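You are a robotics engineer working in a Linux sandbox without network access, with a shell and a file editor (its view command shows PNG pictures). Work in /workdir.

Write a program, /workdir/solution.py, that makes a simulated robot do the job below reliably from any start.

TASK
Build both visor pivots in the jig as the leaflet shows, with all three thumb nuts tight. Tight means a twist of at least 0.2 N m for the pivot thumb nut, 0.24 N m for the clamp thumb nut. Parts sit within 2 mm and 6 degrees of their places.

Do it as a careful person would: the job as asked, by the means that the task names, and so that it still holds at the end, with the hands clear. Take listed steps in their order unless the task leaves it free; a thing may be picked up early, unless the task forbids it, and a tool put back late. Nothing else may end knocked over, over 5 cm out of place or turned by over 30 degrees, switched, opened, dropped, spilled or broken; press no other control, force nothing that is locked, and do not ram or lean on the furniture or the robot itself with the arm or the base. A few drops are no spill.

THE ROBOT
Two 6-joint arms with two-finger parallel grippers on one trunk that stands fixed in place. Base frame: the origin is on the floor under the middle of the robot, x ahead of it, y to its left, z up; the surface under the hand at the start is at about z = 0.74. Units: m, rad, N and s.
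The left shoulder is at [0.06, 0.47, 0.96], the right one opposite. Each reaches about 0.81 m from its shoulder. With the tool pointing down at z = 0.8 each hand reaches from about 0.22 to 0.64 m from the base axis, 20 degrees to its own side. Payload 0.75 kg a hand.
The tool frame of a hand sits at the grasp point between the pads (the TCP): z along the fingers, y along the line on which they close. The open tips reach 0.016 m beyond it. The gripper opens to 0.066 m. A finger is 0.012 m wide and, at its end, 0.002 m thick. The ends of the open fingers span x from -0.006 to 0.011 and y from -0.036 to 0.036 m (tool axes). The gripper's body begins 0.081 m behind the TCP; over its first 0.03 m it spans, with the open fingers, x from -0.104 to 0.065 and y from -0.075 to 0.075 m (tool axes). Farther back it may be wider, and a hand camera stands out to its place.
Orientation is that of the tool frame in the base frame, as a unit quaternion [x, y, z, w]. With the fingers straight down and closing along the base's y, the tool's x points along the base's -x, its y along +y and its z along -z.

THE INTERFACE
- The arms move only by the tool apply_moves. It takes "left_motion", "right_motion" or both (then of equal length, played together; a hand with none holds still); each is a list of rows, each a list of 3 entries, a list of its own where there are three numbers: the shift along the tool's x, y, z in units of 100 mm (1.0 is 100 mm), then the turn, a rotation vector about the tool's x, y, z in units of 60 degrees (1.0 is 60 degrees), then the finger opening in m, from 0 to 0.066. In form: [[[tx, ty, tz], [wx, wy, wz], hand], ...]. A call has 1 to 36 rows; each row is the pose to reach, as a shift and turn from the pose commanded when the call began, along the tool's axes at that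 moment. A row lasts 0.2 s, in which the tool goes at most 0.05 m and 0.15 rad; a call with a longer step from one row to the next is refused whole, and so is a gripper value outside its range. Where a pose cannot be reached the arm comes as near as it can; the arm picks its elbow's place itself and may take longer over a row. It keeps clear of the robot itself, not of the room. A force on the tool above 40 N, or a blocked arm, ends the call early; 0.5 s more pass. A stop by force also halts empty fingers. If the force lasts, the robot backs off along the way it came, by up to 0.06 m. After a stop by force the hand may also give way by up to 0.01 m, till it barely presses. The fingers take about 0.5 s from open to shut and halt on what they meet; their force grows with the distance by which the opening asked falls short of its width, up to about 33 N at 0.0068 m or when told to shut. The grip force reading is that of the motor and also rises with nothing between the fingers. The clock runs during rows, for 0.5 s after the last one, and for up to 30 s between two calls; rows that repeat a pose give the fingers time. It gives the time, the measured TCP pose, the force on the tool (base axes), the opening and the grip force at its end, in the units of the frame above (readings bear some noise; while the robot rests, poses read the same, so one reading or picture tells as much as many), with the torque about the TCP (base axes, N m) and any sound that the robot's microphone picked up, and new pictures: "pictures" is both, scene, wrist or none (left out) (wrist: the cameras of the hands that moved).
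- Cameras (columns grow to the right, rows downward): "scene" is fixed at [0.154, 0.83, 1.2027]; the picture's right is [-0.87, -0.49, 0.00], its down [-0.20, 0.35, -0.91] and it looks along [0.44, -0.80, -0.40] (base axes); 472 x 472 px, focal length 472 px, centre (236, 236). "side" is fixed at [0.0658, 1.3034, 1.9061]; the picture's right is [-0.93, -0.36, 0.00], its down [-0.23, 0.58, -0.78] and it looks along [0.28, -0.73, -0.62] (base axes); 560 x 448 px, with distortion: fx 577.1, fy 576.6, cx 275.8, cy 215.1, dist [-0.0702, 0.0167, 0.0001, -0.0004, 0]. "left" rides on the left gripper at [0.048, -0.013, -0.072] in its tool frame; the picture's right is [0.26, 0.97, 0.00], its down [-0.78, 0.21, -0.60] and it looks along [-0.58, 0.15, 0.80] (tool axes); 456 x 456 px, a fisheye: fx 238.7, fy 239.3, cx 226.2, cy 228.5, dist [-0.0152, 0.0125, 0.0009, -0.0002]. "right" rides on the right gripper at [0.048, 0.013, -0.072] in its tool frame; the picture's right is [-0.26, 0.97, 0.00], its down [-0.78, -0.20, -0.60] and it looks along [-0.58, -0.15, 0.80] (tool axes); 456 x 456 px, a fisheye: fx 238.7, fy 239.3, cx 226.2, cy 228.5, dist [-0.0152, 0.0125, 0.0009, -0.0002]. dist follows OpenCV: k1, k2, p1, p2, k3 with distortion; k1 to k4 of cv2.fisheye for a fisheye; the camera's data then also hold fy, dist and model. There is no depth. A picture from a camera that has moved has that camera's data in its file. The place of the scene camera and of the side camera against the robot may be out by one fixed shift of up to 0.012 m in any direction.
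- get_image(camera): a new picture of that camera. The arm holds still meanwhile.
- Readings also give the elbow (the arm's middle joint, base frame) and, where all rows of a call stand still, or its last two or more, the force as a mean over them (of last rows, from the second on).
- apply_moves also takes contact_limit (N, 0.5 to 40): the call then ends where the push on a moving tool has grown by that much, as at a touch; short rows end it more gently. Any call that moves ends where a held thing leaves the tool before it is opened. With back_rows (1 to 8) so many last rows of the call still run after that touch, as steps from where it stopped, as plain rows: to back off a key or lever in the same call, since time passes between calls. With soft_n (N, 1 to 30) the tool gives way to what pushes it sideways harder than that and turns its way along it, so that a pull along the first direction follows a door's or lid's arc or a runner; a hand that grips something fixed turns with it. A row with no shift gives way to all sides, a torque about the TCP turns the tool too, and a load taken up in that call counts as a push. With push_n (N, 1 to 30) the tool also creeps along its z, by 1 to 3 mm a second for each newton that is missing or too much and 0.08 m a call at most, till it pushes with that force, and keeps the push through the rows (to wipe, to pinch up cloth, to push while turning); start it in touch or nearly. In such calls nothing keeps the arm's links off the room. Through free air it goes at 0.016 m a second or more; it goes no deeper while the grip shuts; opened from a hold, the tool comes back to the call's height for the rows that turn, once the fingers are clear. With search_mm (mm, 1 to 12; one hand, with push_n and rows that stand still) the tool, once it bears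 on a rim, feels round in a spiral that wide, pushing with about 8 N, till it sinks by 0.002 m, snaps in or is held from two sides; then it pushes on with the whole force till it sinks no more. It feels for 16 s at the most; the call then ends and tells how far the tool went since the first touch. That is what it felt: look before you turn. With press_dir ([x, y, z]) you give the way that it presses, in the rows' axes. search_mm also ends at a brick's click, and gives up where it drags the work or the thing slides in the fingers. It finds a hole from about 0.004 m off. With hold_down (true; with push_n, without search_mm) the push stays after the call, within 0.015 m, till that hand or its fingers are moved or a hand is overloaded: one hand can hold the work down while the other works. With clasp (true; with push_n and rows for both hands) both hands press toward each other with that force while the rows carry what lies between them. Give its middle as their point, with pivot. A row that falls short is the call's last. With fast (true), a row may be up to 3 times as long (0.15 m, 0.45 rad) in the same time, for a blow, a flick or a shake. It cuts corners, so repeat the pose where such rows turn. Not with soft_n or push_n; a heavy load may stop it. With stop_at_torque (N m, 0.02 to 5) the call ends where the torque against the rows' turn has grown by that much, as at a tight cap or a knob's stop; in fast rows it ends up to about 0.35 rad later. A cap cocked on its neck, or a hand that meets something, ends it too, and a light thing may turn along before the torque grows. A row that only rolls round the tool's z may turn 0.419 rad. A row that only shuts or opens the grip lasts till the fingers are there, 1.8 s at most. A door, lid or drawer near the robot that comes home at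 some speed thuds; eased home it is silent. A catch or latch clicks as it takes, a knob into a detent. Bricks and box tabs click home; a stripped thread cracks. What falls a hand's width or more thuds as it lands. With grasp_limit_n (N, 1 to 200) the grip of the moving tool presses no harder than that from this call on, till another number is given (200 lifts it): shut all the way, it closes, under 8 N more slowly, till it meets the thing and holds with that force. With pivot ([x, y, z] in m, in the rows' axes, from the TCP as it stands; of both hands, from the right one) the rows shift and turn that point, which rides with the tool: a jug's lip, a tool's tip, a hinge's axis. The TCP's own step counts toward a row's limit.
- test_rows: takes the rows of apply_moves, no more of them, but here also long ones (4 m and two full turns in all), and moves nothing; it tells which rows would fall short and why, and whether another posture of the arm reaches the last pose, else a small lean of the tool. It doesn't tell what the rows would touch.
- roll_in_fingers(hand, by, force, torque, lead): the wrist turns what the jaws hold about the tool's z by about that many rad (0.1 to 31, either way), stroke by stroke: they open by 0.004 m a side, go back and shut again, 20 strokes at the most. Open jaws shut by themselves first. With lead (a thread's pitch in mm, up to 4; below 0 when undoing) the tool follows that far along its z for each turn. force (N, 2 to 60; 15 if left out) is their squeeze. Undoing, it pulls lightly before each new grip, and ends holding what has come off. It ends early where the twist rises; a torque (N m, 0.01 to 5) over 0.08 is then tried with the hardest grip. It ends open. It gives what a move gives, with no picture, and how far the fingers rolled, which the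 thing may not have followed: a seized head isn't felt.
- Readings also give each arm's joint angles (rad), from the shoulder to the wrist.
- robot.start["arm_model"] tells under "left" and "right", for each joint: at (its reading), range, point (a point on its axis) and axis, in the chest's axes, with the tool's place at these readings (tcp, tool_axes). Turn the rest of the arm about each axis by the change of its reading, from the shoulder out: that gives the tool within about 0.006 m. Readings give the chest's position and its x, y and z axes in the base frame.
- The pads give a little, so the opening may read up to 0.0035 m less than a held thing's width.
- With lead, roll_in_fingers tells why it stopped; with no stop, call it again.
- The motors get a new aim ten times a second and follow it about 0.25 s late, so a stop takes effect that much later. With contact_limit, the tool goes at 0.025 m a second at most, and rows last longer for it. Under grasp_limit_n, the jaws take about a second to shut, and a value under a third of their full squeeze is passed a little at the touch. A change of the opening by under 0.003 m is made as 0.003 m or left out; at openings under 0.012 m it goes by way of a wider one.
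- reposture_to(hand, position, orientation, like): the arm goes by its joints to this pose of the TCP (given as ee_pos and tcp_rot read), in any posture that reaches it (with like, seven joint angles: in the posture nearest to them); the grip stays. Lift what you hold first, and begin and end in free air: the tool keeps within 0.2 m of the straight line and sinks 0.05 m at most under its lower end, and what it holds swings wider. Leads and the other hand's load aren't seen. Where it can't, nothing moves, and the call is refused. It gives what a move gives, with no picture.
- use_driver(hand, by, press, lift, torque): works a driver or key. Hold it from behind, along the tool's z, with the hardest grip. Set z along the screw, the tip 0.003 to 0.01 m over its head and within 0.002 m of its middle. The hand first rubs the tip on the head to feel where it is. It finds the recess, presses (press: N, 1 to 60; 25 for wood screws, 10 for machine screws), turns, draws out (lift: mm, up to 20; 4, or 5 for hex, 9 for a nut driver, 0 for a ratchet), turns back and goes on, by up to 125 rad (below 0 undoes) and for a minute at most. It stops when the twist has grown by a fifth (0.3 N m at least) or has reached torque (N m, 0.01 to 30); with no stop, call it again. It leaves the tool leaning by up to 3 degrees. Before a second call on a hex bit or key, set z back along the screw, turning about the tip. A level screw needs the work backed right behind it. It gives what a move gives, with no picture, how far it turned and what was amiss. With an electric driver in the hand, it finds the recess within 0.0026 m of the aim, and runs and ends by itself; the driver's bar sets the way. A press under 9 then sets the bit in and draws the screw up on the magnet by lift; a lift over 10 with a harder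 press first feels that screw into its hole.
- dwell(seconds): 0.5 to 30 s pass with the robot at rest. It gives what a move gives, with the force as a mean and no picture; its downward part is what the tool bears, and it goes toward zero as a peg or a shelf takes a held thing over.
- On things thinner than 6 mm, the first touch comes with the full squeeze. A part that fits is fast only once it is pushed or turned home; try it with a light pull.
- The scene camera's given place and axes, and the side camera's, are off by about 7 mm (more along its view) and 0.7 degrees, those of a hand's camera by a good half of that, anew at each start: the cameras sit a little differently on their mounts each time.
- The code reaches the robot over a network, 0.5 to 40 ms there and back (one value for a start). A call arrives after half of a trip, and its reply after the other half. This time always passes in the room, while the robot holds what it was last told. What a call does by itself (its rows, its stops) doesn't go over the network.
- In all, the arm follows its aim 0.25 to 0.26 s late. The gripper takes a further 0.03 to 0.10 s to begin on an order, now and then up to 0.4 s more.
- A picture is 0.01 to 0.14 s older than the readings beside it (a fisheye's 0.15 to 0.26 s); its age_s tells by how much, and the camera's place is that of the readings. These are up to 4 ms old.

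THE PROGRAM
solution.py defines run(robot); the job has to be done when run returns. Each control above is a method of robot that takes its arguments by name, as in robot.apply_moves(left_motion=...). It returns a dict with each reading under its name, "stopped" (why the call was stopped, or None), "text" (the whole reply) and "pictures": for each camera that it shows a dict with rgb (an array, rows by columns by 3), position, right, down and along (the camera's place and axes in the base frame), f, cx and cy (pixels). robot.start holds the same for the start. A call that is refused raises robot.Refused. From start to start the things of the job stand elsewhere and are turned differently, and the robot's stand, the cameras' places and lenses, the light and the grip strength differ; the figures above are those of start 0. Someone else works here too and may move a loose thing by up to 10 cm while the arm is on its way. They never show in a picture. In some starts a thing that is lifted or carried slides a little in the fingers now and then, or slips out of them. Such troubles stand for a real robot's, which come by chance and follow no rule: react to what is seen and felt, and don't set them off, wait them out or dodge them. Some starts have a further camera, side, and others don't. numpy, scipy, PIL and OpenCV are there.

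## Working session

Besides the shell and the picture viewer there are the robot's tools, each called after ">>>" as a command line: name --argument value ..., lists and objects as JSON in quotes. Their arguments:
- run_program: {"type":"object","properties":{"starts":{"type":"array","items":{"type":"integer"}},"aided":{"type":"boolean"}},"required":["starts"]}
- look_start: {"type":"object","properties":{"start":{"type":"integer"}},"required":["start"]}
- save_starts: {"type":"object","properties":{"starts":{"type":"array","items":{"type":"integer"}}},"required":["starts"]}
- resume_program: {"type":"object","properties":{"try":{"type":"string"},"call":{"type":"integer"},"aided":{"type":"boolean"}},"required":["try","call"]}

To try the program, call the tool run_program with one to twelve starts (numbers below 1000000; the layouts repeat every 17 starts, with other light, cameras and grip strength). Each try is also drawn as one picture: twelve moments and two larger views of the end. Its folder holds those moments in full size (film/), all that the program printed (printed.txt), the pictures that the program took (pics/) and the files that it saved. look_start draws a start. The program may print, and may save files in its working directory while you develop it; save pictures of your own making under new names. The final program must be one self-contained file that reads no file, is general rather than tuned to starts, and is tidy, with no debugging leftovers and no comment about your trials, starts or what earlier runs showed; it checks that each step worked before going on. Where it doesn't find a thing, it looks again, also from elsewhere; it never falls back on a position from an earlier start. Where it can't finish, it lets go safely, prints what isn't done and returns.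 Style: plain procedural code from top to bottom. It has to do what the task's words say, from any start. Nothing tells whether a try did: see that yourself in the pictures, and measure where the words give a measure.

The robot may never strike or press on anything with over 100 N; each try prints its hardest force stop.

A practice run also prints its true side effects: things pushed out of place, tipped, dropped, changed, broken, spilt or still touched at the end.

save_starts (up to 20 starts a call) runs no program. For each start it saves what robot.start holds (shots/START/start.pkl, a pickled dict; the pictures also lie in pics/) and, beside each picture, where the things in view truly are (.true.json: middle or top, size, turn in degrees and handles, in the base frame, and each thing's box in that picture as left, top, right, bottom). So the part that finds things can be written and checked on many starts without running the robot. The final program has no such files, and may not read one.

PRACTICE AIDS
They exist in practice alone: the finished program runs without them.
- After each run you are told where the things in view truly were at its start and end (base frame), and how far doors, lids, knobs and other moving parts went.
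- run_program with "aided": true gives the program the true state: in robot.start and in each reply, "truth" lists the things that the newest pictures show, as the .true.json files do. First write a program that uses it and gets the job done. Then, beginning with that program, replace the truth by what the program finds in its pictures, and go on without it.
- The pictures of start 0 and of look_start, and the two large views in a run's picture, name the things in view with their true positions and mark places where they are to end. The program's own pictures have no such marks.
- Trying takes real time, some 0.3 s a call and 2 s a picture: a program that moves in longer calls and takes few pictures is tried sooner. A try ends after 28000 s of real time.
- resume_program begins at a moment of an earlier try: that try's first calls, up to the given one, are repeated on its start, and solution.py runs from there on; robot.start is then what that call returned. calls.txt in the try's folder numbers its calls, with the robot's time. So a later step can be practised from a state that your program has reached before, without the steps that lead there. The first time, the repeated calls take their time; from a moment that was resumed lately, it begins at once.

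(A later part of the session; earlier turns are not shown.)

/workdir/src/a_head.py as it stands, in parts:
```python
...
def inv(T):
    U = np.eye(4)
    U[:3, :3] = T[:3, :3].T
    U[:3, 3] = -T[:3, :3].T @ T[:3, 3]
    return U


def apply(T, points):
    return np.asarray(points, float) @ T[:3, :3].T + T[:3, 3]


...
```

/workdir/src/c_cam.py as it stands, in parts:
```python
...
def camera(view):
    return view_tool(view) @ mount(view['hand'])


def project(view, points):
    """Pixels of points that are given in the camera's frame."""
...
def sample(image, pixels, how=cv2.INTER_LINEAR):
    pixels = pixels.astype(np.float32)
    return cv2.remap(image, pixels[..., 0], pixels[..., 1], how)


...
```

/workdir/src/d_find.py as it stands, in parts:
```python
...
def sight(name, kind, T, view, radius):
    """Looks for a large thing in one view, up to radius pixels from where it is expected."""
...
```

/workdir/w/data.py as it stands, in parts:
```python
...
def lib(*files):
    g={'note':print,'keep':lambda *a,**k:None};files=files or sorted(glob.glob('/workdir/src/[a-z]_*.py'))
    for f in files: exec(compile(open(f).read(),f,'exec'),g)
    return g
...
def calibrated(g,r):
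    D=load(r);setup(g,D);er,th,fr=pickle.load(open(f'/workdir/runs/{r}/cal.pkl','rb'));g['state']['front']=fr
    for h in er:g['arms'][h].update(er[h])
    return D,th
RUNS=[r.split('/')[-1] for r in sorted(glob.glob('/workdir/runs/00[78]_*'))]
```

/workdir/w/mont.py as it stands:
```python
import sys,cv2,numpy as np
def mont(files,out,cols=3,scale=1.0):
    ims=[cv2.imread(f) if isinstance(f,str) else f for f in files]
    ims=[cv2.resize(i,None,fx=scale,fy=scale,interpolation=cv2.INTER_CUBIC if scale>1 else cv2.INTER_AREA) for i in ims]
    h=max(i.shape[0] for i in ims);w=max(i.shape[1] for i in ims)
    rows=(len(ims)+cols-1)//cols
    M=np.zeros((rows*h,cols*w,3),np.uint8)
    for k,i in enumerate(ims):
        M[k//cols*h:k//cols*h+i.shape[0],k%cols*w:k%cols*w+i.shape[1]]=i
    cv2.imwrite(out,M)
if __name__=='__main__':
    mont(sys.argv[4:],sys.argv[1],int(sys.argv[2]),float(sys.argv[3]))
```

View /workdir/w/a.png

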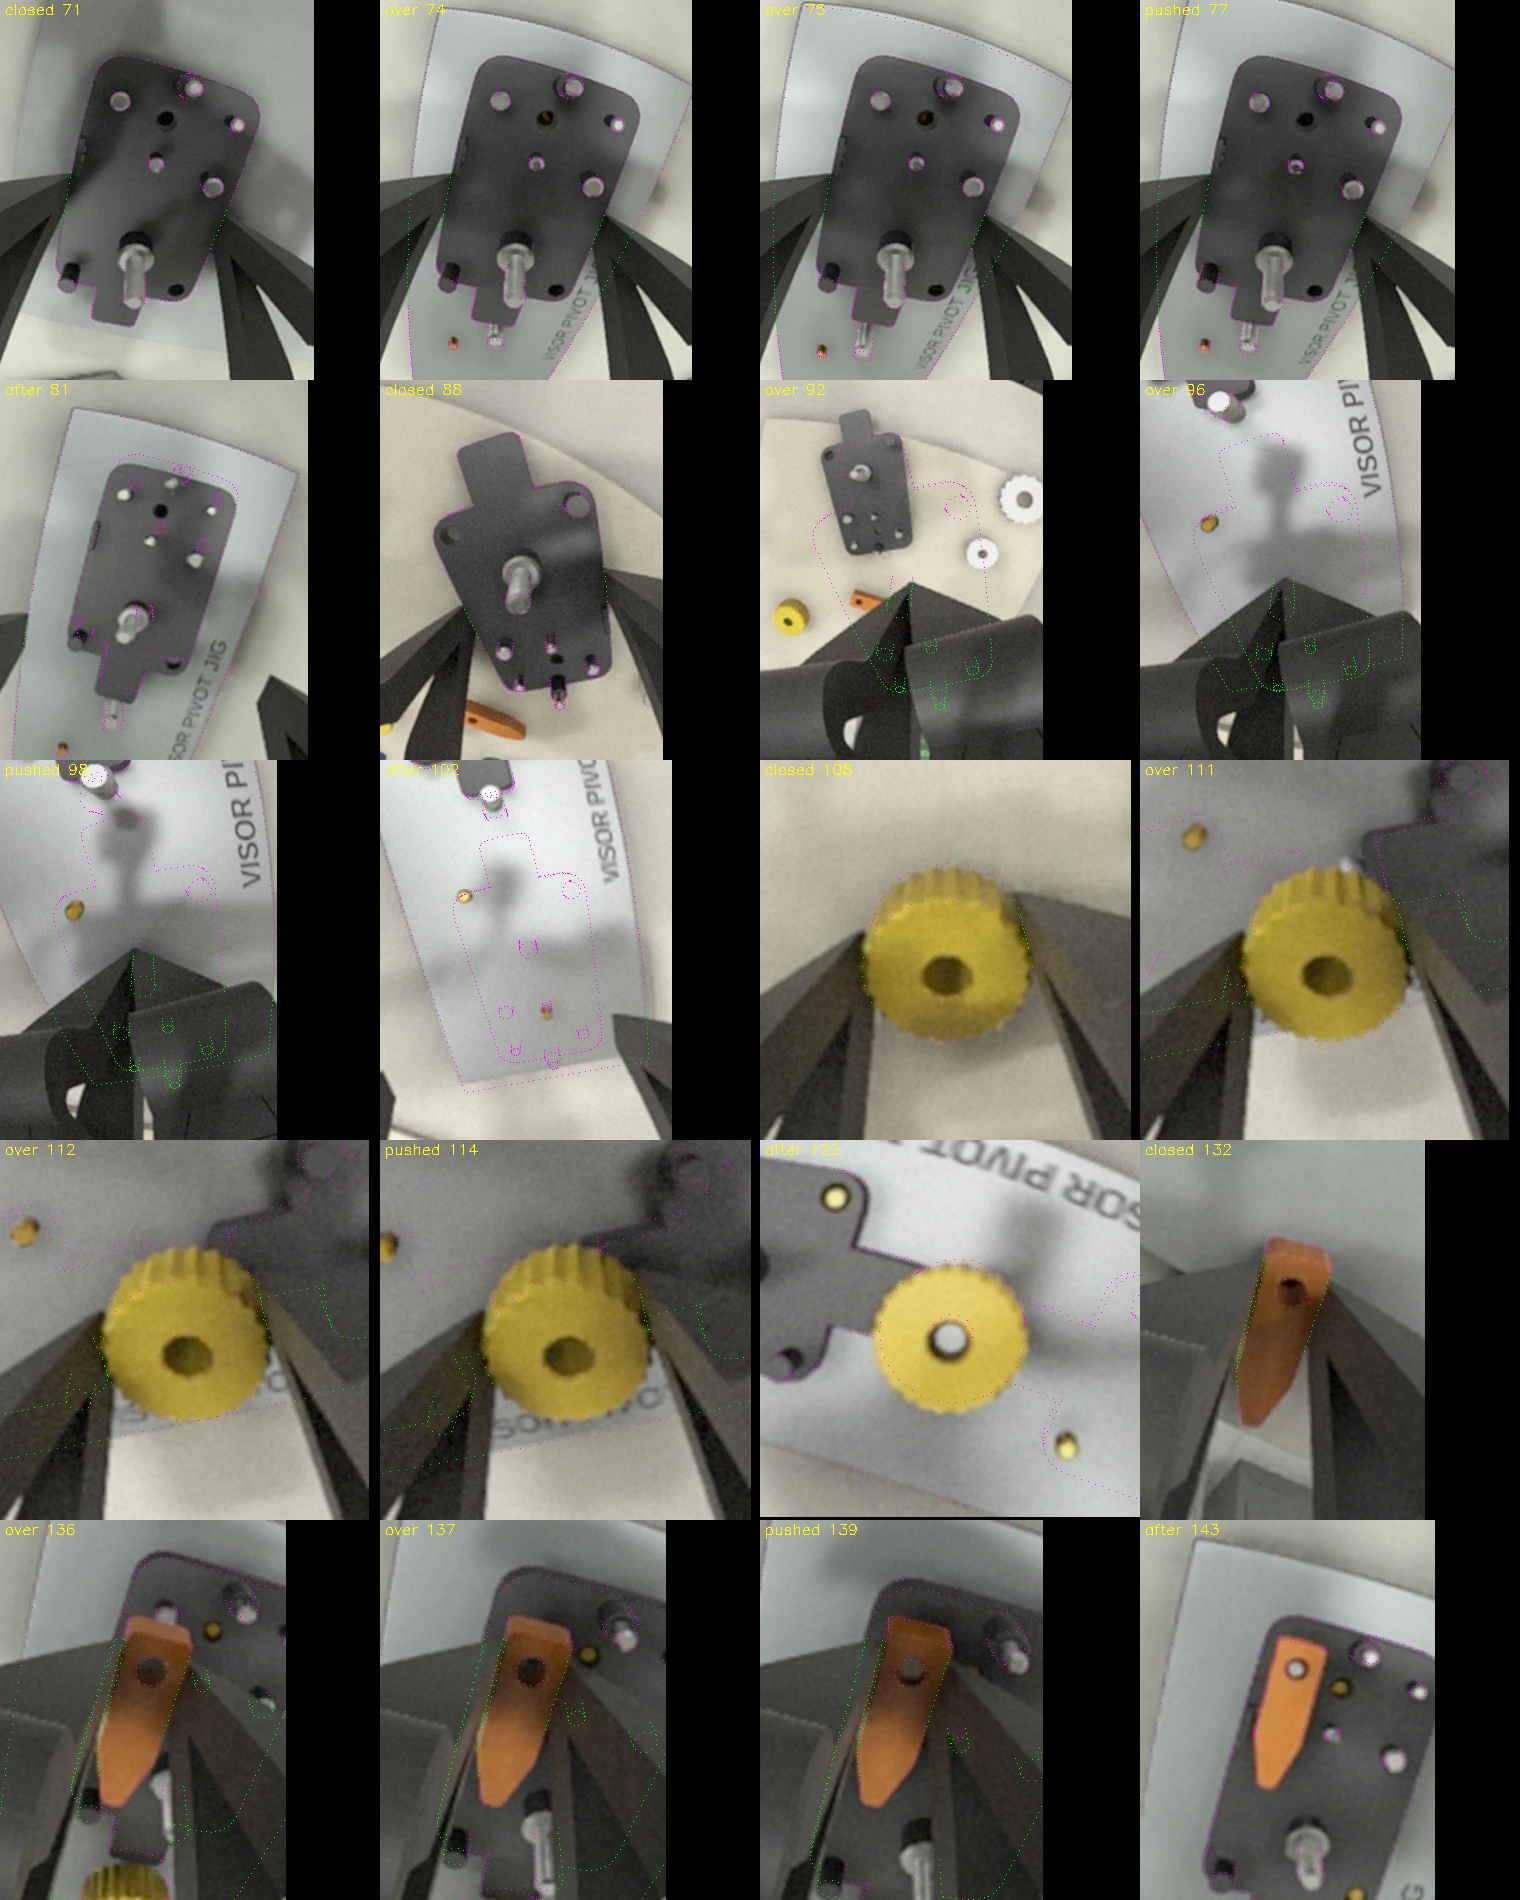

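```bash
cd /workdir && export OMP_NUM_THREADS=1 OPENBLAS_NUM_THREADS=1
cat > w/t_side.py <<'E'
import sys,time;sys.path.insert(0,'w')
from data import *
g=lib();G=type('G',(),g);g['note']=lambda *a:None
out=[]
for r in RUNS[2:]:
    D,th=calibrated(g,r)
    for e in D['log']:
        if e['tag']!='jig':continue
        v=e['view'];eye=G.apply(G.inv(th['jig']),G.camera(v)[:3,3])
        out.append((abs(eye[1])/eye[2],r,v,G.camera(v),th['jig'],eye))
out.sort(key=lambda o:-o[0]);ims=[]
for o in out[:4]:
    _,r,v,C,J,eye=o;print(r,eye)
    # rectify on the plane of the near side wall
    xs=np.arange(-140,140,.2);zs=np.arange(40,-12,-.2);s=np.sign(eye[1])
    D,th=calibrated(g,r);P=G.sight('jig','jig',J,v,0);U=G.inv(P[0]['U'])
    pts=np.stack(np.broadcast_arrays(xs[None,:],50.*s,zs[:,None]),-1)
    im=G.sample(v['rgb'],G.project(v,G.apply(U,pts)),cv2.INTER_CUBIC)[...,::-1];im=((im/255.)**.7*255).astype(np.uint8)
    for z in (16,0,-3): im[int((40-z)/.2),::12]=(255,0,255)
    ims.append(im)
mont(ims,'w/a.png',1)
E
python w/t_side.py
```

```text
008_start24 [ 10.8 121.7 102.1]
008_start31 [-39.9 118.4 100.3]
008_start22 [-64.3 119.6 109. ]
008_start30 [ 42.  118.5 108.4]
```

View /workdir/w/a.png

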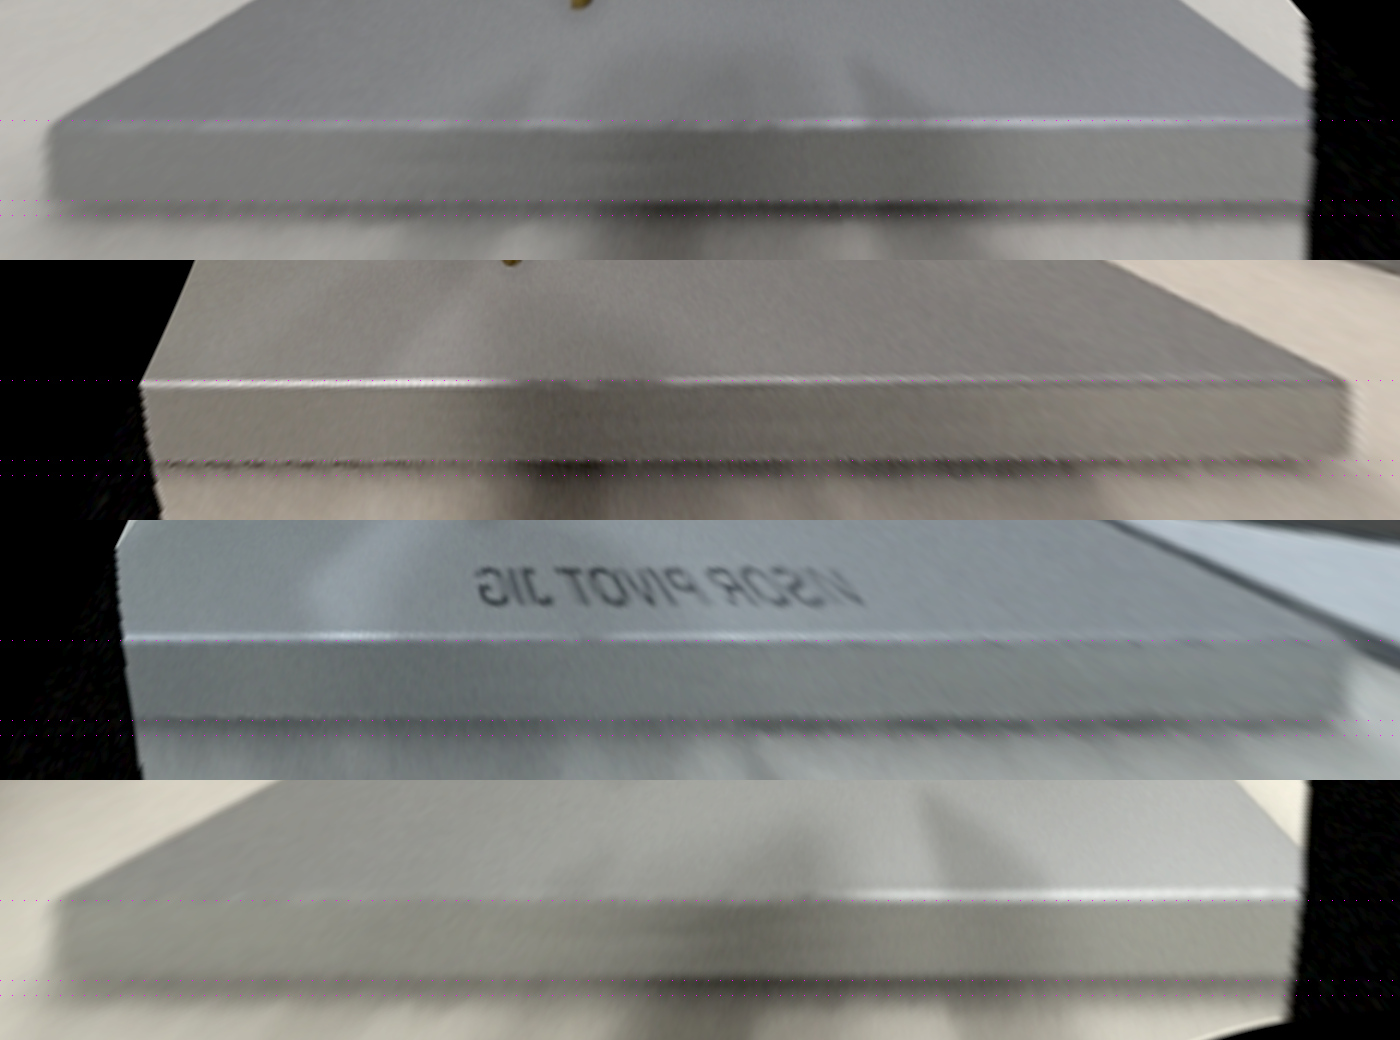

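```bash
cd /workdir && ls -la src w runs | head -120 && wc -l src/*.py
```

```text
runs:
total 128
drwxr-xr-x 32 agent agent 4096 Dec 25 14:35 .
drwxr-xr-x  8 agent agent 4096 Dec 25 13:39 ..
drwxr-xr-x  4 agent agent 4096 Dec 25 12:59 002_start0
drwxr-xr-x  4 agent agent 4096 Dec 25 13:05 003_start0
drwxr-xr-x  4 agent agent 4096 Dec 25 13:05 003_start1
drwxr-xr-x  4 agent agent 4096 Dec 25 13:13 004_start16
drwxr-xr-x  4 agent agent 4096 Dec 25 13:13 004_start6
drwxr-xr-x  4 agent agent 4096 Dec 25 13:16 005_start16
drwxr-xr-x  4 agent agent 4096 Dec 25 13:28 006_start16
drwxr-xr-x  4 agent agent 4096 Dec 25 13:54 007_start0
drwxr-xr-x  4 agent agent 4096 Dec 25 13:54 007_start1
drwxr-xr-x  4 agent agent 4096 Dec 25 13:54 008_start19
drwxr-xr-x  4 agent agent 4096 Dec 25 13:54 008_start20
drwxr-xr-x  4 agent agent 4096 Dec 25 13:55 008_start21
drwxr-xr-x  4 agent agent 4096 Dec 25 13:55 008_start22
drwxr-xr-x  4 agent agent 4096 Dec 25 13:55 008_start24
drwxr-xr-x  4 agent agent 4096 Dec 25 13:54 008_start25
drwxr-xr-x  4 agent agent 4096 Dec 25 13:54 008_start26
drwxr-xr-x  4 agent agent 4096 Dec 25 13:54 008_start27
drwxr-xr-x  4 agent agent 4096 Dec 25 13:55 008_start29
drwxr-xr-x  4 agent agent 4096 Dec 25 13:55 008_start30
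drwxr-xr-x  4 agent agent 4096 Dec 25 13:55 008_start31
drwxr-xr-x  4 agent agent 4096 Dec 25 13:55 008_start32
drwxr-xr-x  4 agent agent 4096 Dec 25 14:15 009_start1
drwxr-xr-x  4 agent agent 4096 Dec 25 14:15 009_start22
drwxr-xr-x  4 agent agent 4096 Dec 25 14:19 010_start1
drwxr-xr-x  4 agent agent 4096 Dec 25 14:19 010_start22
drwxr-xr-x  4 agent agent 4096 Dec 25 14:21 011_start1
drwxr-xr-x  4 agent agent 4096 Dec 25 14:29 012_start1
drwxr-xr-x  4 agent agent 4096 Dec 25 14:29 012_start22
drwxr-xr-x  4 agent agent 4096 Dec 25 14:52 013_start1
drwxr-xr-x  4 agent agent 4096 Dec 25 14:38 013_start22

src:
total 92
drwxr-xr-x 2 agent agent  4096 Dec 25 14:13 .
drwxr-xr-x 8 agent agent  4096 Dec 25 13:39 ..
-rw-r--r-- 1 agent agent  1434 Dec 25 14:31 a_head.py
-rw-r--r-- 1 agent agent  8916 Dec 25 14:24 b_arm.py
-rw-r--r-- 1 agent agent 17550 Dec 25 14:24 c_cam.py
-rw-r--r-- 1 agent agent  7880 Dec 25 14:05 d_find.py
-rw-r--r-- 1 agent agent  2871 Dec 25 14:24 dev.py
-rw-r--r-- 1 agent agent  5078 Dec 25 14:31 e_part.py
-rw-r--r-- 1 agent agent 11964 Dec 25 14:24 f_grip.py
-rw-r--r-- 1 agent agent 12636 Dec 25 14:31 g_work.py

w:
total 41716
drwxr-xr-x 4 agent agent     4096 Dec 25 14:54 .
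drwxr-xr-x 8 agent agent     4096 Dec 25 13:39 ..
-rw-r--r-- 1 agent agent     9750 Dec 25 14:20 _snap.py
-rw-r--r-- 1 agent agent  1017656 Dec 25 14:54 a.png
-rw-r--r-- 1 agent agent      608 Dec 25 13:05 an1.py
-rw-r--r-- 1 agent agent     1262 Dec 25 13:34 an2.py
-rw-r--r-- 1 agent agent   714577 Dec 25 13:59 b.png
-rw-r--r-- 1 agent agent     2377 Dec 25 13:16 ba1.py
-rw-r--r-- 1 agent agent     2332 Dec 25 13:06 base.py
-rw-r--r-- 1 agent agent     2552 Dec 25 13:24 cal1.py
-rw-r--r-- 1 agent agent     1475 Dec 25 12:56 cam.py
-rw-r--r-- 1 agent agent     2279 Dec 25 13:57 data.py
-rw-r--r-- 1 agent agent     2328 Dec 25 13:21 dims1.py
-rw-r--r-- 1 agent agent     2237 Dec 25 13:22 dims2.py
-rw-r--r-- 1 agent agent     2146 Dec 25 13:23 dims3.py
-rw-r--r-- 1 agent agent     1760 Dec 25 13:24 dims4.py
-rw-r--r-- 1 agent agent     7687 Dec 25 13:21 edge0.py
-rw-r--r-- 1 agent agent 40770903 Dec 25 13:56 fing.pkl
-rw-r--r-- 1 agent agent     6553 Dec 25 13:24 jigfit.pkl
-rw-r--r-- 1 agent agent     1176 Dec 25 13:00 kin.py
-rw-r--r-- 1 agent agent      302 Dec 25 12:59 leaf.py
-rw-r--r-- 1 agent agent        0 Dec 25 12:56 look.py
-rw-r--r-- 1 agent agent      618 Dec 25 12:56 mont.py
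-rw-r--r-- 1 agent agent     1728 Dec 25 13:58 o1.txt
-rw-r--r-- 1 agent agent     1734 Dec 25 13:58 o2.txt
-rw-r--r-- 1 agent agent     7641 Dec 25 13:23 platefit.pkl
-rw-r--r-- 1 agent agent      716 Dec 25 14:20 resume.py
lrwxrwxrwx 1 agent agent        7 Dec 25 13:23 runs -> ../runs
-rw-r--r-- 1 agent agent      504 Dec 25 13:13 show.py
-rw-r--r-- 1 agent agent     1764 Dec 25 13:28 sr.py
drwxr-xr-x 2 agent agent     4096 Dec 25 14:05 src_v1
-rw-r--r-- 1 agent agent      803 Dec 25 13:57 t_b.py
-rw-r--r-- 1 agent agent     1391 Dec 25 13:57 t_cal.py
-rw-r--r-- 1 agent agent      890 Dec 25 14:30 t_exam.py
-rw-r--r-- 1 agent agent      543 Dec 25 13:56 t_fing.py
-rw-r--r-- 1 agent agent     2619 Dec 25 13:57 t_fing2.py
-rw-r--r-- 1 agent agent      847 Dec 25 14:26 t_floor.py
-rw-r--r-- 1 agent agent      939 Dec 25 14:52 t_log.py
-rw-r--r-- 1 agent agent      593 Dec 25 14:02 t_ov.py
-rw-r--r-- 1 agent agent      880 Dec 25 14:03 t_part.py
-rw-r--r-- 1 agent agent     1748 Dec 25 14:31 t_plan.py
-rw-r--r-- 1 agent agent      559 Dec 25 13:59 t_res.py
-rw-r--r-- 1 agent agent      930 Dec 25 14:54 t_side.py
-rw-r--r-- 1 agent agent      649 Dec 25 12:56 tab.py
drwxr-xr-x 2 agent agent     4096 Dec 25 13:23 w
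-rw-r--r-- 1 agent agent     2627 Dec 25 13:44 x_data.py
-rw-r--r-- 1 agent agent     1772 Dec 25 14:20 x_pull.py
-rw-r--r-- 1 agent agent      563 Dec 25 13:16 z2.py
-rw-r--r-- 1 agent agent      247 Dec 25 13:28 z3.py
-rw-r--r-- 1 agent agent      921 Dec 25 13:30 z4.py
-rw-r--r-- 1 agent agent      898 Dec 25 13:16 zoom.py
   73 src/a_head.py
  223 src/b_arm.py
  334 src/c_cam.py
  145 src/d_find.py
   48 src/dev.py
  102 src/e_part.py
  249 src/f_grip.py
  263 src/g_work.py
 1437 total
```

```bash
cd /workdir && cat src/a_head.py src/b_arm.py
```

```text
"""Builds two visor pivots in their jig. Lengths are in mm, angles in rad, poses are 4 x 4 matrices."""
from itertools import product

import cv2
import numpy as np
from scipy.spatial import ConvexHull
from scipy.spatial.transform import Rotation

HANDS = ('left', 'right')
TABLE = 740.0
state = {}
arms = {}


# ---------------------------------------------------------------- poses

def shift(x=0.0, y=0.0, z=0.0):
    T = np.eye(4)
    T[:3, 3] = x, y, z
    return T


def turn(x=0.0, y=0.0, z=0.0):
    T = np.eye(4)
    T[:3, :3] = cv2.Rodrigues(np.array([x, y, z], float))[0]
    return T


def step(d):
    """The pose made of the shift d[:3] and the rotation vector d[3:]."""
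    return shift(*d[:3]) @ turn(*d[3:])


def unstep(T):
    return np.r_[T[:3, 3], Rotation.from_matrix(T[:3, :3]).as_rotvec()]


def inv(T):
    U = np.eye(4)
    U[:3, :3] = T[:3, :3].T
    U[:3, 3] = -T[:3, :3].T @ T[:3, 3]
    return U


def apply(T, points):
    return np.asarray(points, float) @ T[:3, :3].T + T[:3, 3]


def norm(v):
    return np.linalg.norm(v, axis=-1)


def unit(v):
    return v / np.maximum(norm(v), 1e-9)[..., None]


def wrap(angle):
    return (angle + np.pi) % (2 * np.pi) - np.pi


def yaw_of(T):
    return np.arctan2(T[1, 0] - T[0, 1], T[0, 0] + T[1, 1])


def tilt_of(T):
    return np.arccos(np.clip(T[2, 2], -1, 1))


def flat(x, y, z, yaw=0.0):
    return shift(x, y, z) @ turn(z=yaw)


DOWN = turn(y=np.pi)


# ---------------------------------------------------------------- arms

JOINTS = [0, 1, 3, 4, 5, 6]
WRIST = 199.7          # from the wrist's centre to the TCP
REACH = 594.0          # from the shoulder to the wrist's centre
TIP = 15.8             # from the TCP to the fingertips
OPEN = 66.0
CLEAR = 865.0          # height of the TCP on the way from place to place
LOWEST = np.array([-1.9, -1.2, 0.5, -1.3, 0.2, -2.98])
HIGHEST = np.array([1.9, 1.2, 2.9, 1.3, 2.15, 2.98])


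def set_up_arm(hand, start):
    model = start['arm_model'][hand]
    chest = np.array(start['chest position'])
    home = shift(*1000 * (model['tcp'] + chest))
    home[:3, :3] = Rotation.from_matrix(np.array(model['tool_axes']).T).as_matrix()
    points = 1000 * (np.array(model['point']) + chest)[JOINTS]
    arms[hand] = dict(
        home=home, at=np.array(model['at'])[JOINTS], points=points, shoulder=points[1],
        axes=unit(np.array(model['axis'])[JOINTS]),
        mount=inv(read_pose(hand, start)) @ picture_pose(start['pictures'][hand]),
        errors=np.zeros(12),       # of the six joints' readings, and of the camera's mount
        lag=np.array([[-2.5, 4, -0.5, -2, -4, -3], [2.8, 35, 11, 2, 4, 3]]) / 1000,
        command=None, opening=OPEN, holds=None)


def forward(hand, q, jacobian=False):
    arm = arms[hand]
    T, axes, points = np.eye(4), [], []
    for axis, point, angle in zip(arm['axes'], arm['points'], q - arm['at']):
        axes.append(T[:3, :3] @ axis)
        points.append(apply(T, point))
        joint = turn(*axis * angle)
        joint[:3, 3] = point - joint[:3, :3] @ point
        T = T @ joint
    T = T @ arm['home']
    if jacobian:
        return T, np.r_[np.cross(axes, T[:3, 3] - points).T, np.transpose(axes)]
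    return T


def pose_gap(goal, T):
    return np.r_[goal[:3, 3] - T[:3, 3], cv2.Rodrigues(goal[:3, :3] @ T[:3, :3].T)[0].ravel()]


def inverse(hand, goal, q):
    scale = np.array([1, 1, 1, 300, 300, 300])
    for _ in range(25):
        T, J = forward(hand, q, True)
        J = J * scale[:, None]
        d = np.linalg.solve(J.T @ J + 5 * np.eye(6), J.T @ (pose_gap(goal, T) * scale))
        q = q + d / max(1, abs(d).max() / 0.4)
        if abs(d).max() < 1e-5:
            break
    return q


def stretch(hand, T):
    return norm(apply(T, [0, 0, -WRIST]) - arms[hand]['shoulder'])


def posture(hand, goal):
    """The true joint angles for a pose of the tool, or None if it is out of reach."""
    if stretch(hand, goal) > REACH:
        return None
    out = apply(goal, [0, 0, -WRIST]) - arms[hand]['shoulder']
    swing = -np.arctan2(out[1], out[0])
    q = inverse(hand, goal, np.array([swing, 0.5, 1.4, 0, 1.25, swing + yaw_of(goal @ DOWN)]))
    q[5] = wrap(q[5])
    read = q - arms[hand]['errors'][:6]
    if (read < LOWEST).any() or (read > HIGHEST).any() or norm(pose_gap(goal, forward(hand, q))) > 0.2:
        return None
    return q


def read_pose(hand, reply):
    T = shift(*1000 * np.array(reply[hand + '_ee_pos']))
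    T[:3, :3] = Rotation.from_quat(reply[hand + '_tcp_rot']).as_matrix()
    return T


def read_joints(hand):
    """The joint angles that agree best with both the angles and the pose as they read."""
    q = np.array(state['reply'][hand + '_joint angles'])[JOINTS]
    T, J = forward(hand, q, True)
    scale = np.array([1, 1, 1, 200, 200, 200]) / 200
    J = J * scale[:, None]
    gap = pose_gap(read_pose(hand, state['reply']), T) * scale
    return q + np.linalg.solve(J.T @ J + np.eye(6), J.T @ gap)


def tool(hand):
    """Where the tool truly is."""
    return forward(hand, read_joints(hand) + arms[hand]['errors'][:6])


def gap_of(hand):
    return 1000 * state['reply'][hand + '_opening']


def call(control, **arguments):
    state['reply'] = getattr(state['robot'], control)(**arguments)
    return state['reply']


def send(hand, rows, **options):
    """Plays rows, each a step from the pose now commanded, with the opening that the hand has been given."""
    motion = [[[float(v) for v in d[:3] / 100], [float(v) for v in d[3:] * 3 / np.pi],
               float(arms[hand]['opening']) / 1000] for d in rows]
    reply = call('apply_moves', **{hand + '_motion': motion}, **options)
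    if reply['stopped'] or 'short by' in reply['text'] or 'push_n' in options:
        arms[hand]['command'] = None
    return reply


def regain_command(hand):
    """After a call that ends where it finds it, tells the arm anew to be where it is."""
    q = read_joints(hand)
    q[1] -= 0.012
    q = np.clip(q, LOWEST - 0.05, HIGHEST + 0.05)
    T = forward(hand, q)
    call('reposture_to', hand=hand, position=(T[:3, 3] / 1000).tolist(),
         orientation=Rotation.from_matrix(T[:3, :3]).as_quat().tolist(), like=np.insert(q, 2, 0).tolist())
    arms[hand]['command'] = q


def follow(hand, path, rest=0, **options):
    """Leads the joints through the readings in path, each commanded ahead by what its friction holds back."""
    arm = arms[hand]
    if arm['command'] is None:
        regain_command(hand)
    last, command, run, commands = read_joints(hand), arm['command'], np.zeros(6), []
    stuck = np.array([np.minimum(arm['lag'][0], last - command), np.maximum(arm['lag'][1], last - command)])
    before = last, command, arm['lag'].copy()  #D
    for q in path:
        moves = abs(q - last) > 0.0012
        run = np.where(moves, q - last + run * (run * (q - last) > 0), run)
        lag = np.where(abs(run) < 0.03, stuck, arm['lag'])
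        aim = np.where(moves, q - np.where(run > 0, *lag), command)
        d = unstep(inv(forward(hand, command)) @ forward(hand, aim))
        count = int(max(norm(d[:3]) / 46, norm(d[3:]) / 0.142)) + 1
        commands += [command + (aim - command) * k / count for k in range(1, count + 1)]
        last, command = np.where(moves, q, last), aim
    commands += [command] * rest
    while commands:
        batch, commands = commands[:20], commands[20:]
        origin = inv(forward(hand, arm['command']))
        arm['command'] = batch[-1]
        send(hand, [unstep(origin @ forward(hand, q)) for q in batch], **({} if commands else options))
        if arm['command'] is None:
            return False
    seen = read_joints(hand) - command
    MOVES.append((hand, before, np.array(path[-3:]), len(path), run, command, read_joints(hand)))  #D
    for side, sign in enumerate((1, -1)):
        change = np.clip(seen - arm['lag'][side], -0.012, 0.012) * [0.2, 0.6, 0.15, 0.15, 0.1, 0.2]
        arm['lag'][side] += change * (run * sign > 0.02)
    return True


def move(hand, *goals, pace=42.0, rest=0, **options):
    """Takes the tool along straight lines through true poses."""
    offsets = arms[hand]['errors'][:6]
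    q0, path = read_joints(hand) + offsets, []
    for goal in goals:
        q1 = posture(hand, goal)
        if q1 is None:
            raise Trouble('the %s hand cannot reach %s' % (hand, goal[:3, 3].round()))
        start = forward(hand, q0)
        count = int(max(norm(goal[:3, 3] - start[:3, 3]) / pace, norm(unstep(inv(start) @ goal)[3:]) / 0.13)) + 1
        for k in np.arange(1, count + 1) / count:
            q = q0 + (q1 - q0) * k
            T = forward(hand, q)
            T[:3, 3] = start[:3, 3] + (goal[:3, 3] - start[:3, 3]) * k
            path.append((inverse(hand, T, q) if stretch(hand, T) < REACH + 3 else q) - offsets)
        q0 = q1
    return follow(hand, path, rest, **options)


def within_reach(hand, T, limit=REACH - 8):
    """T, leant outward about its TCP as far as the arm's length asks."""
    out = unit((T[:3, 3] - arms[hand]['shoulder']) * [1, 1, 0])
    for lean in np.arange(0, 1.0, 0.02):
        leant = shift(*T[:3, 3]) @ turn(out[1] * lean, -out[0] * lean) @ shift(*-T[:3, 3]) @ T
        if stretch(hand, leant) < limit:
            break
    return leant


def raised(hand, T, height):
    """The pose straight above T at this height, drawn in toward the shoulder if the arm is too short for it."""
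    T = shift(z=max(0.0, height - T[2, 3])) @ T
    inward = unit((arms[hand]['shoulder'] - T[:3, 3]) * [1, 1, 0])
    while stretch(hand, T) > REACH - 1:
        T = shift(*inward) @ T
    return T


def travel(hand, goal, **options):
    """Goes to a pose over the top of everything on the table."""
    here = tool(hand)
    way = [raised(hand, T, CLEAR) for T in (here, goal) if T[2, 3] < CLEAR - 12]
    if norm(here[:2, 3] - goal[:2, 3]) < 25 and min(here[2, 3], goal[2, 3]) > CLEAR - 45:
        way = []
    return move(hand, *[T for T in way if posture(hand, T) is not None], goal, **options)


def set_fingers(hand, opening, rest=1, **options):
    arms[hand]['opening'] = opening
    send(hand, [np.zeros(6)] * (1 + rest), **options)


def park(hand):
    side = np.sign(arms[hand]['shoulder'][1])
    goal = flat(330, 420 * side, 900) @ DOWN
    if norm(tool(hand)[:3, 3] - goal[:3, 3]) > 30:
        travel(hand, goal)


class Trouble(Exception):
    """A step cannot be done."""
```

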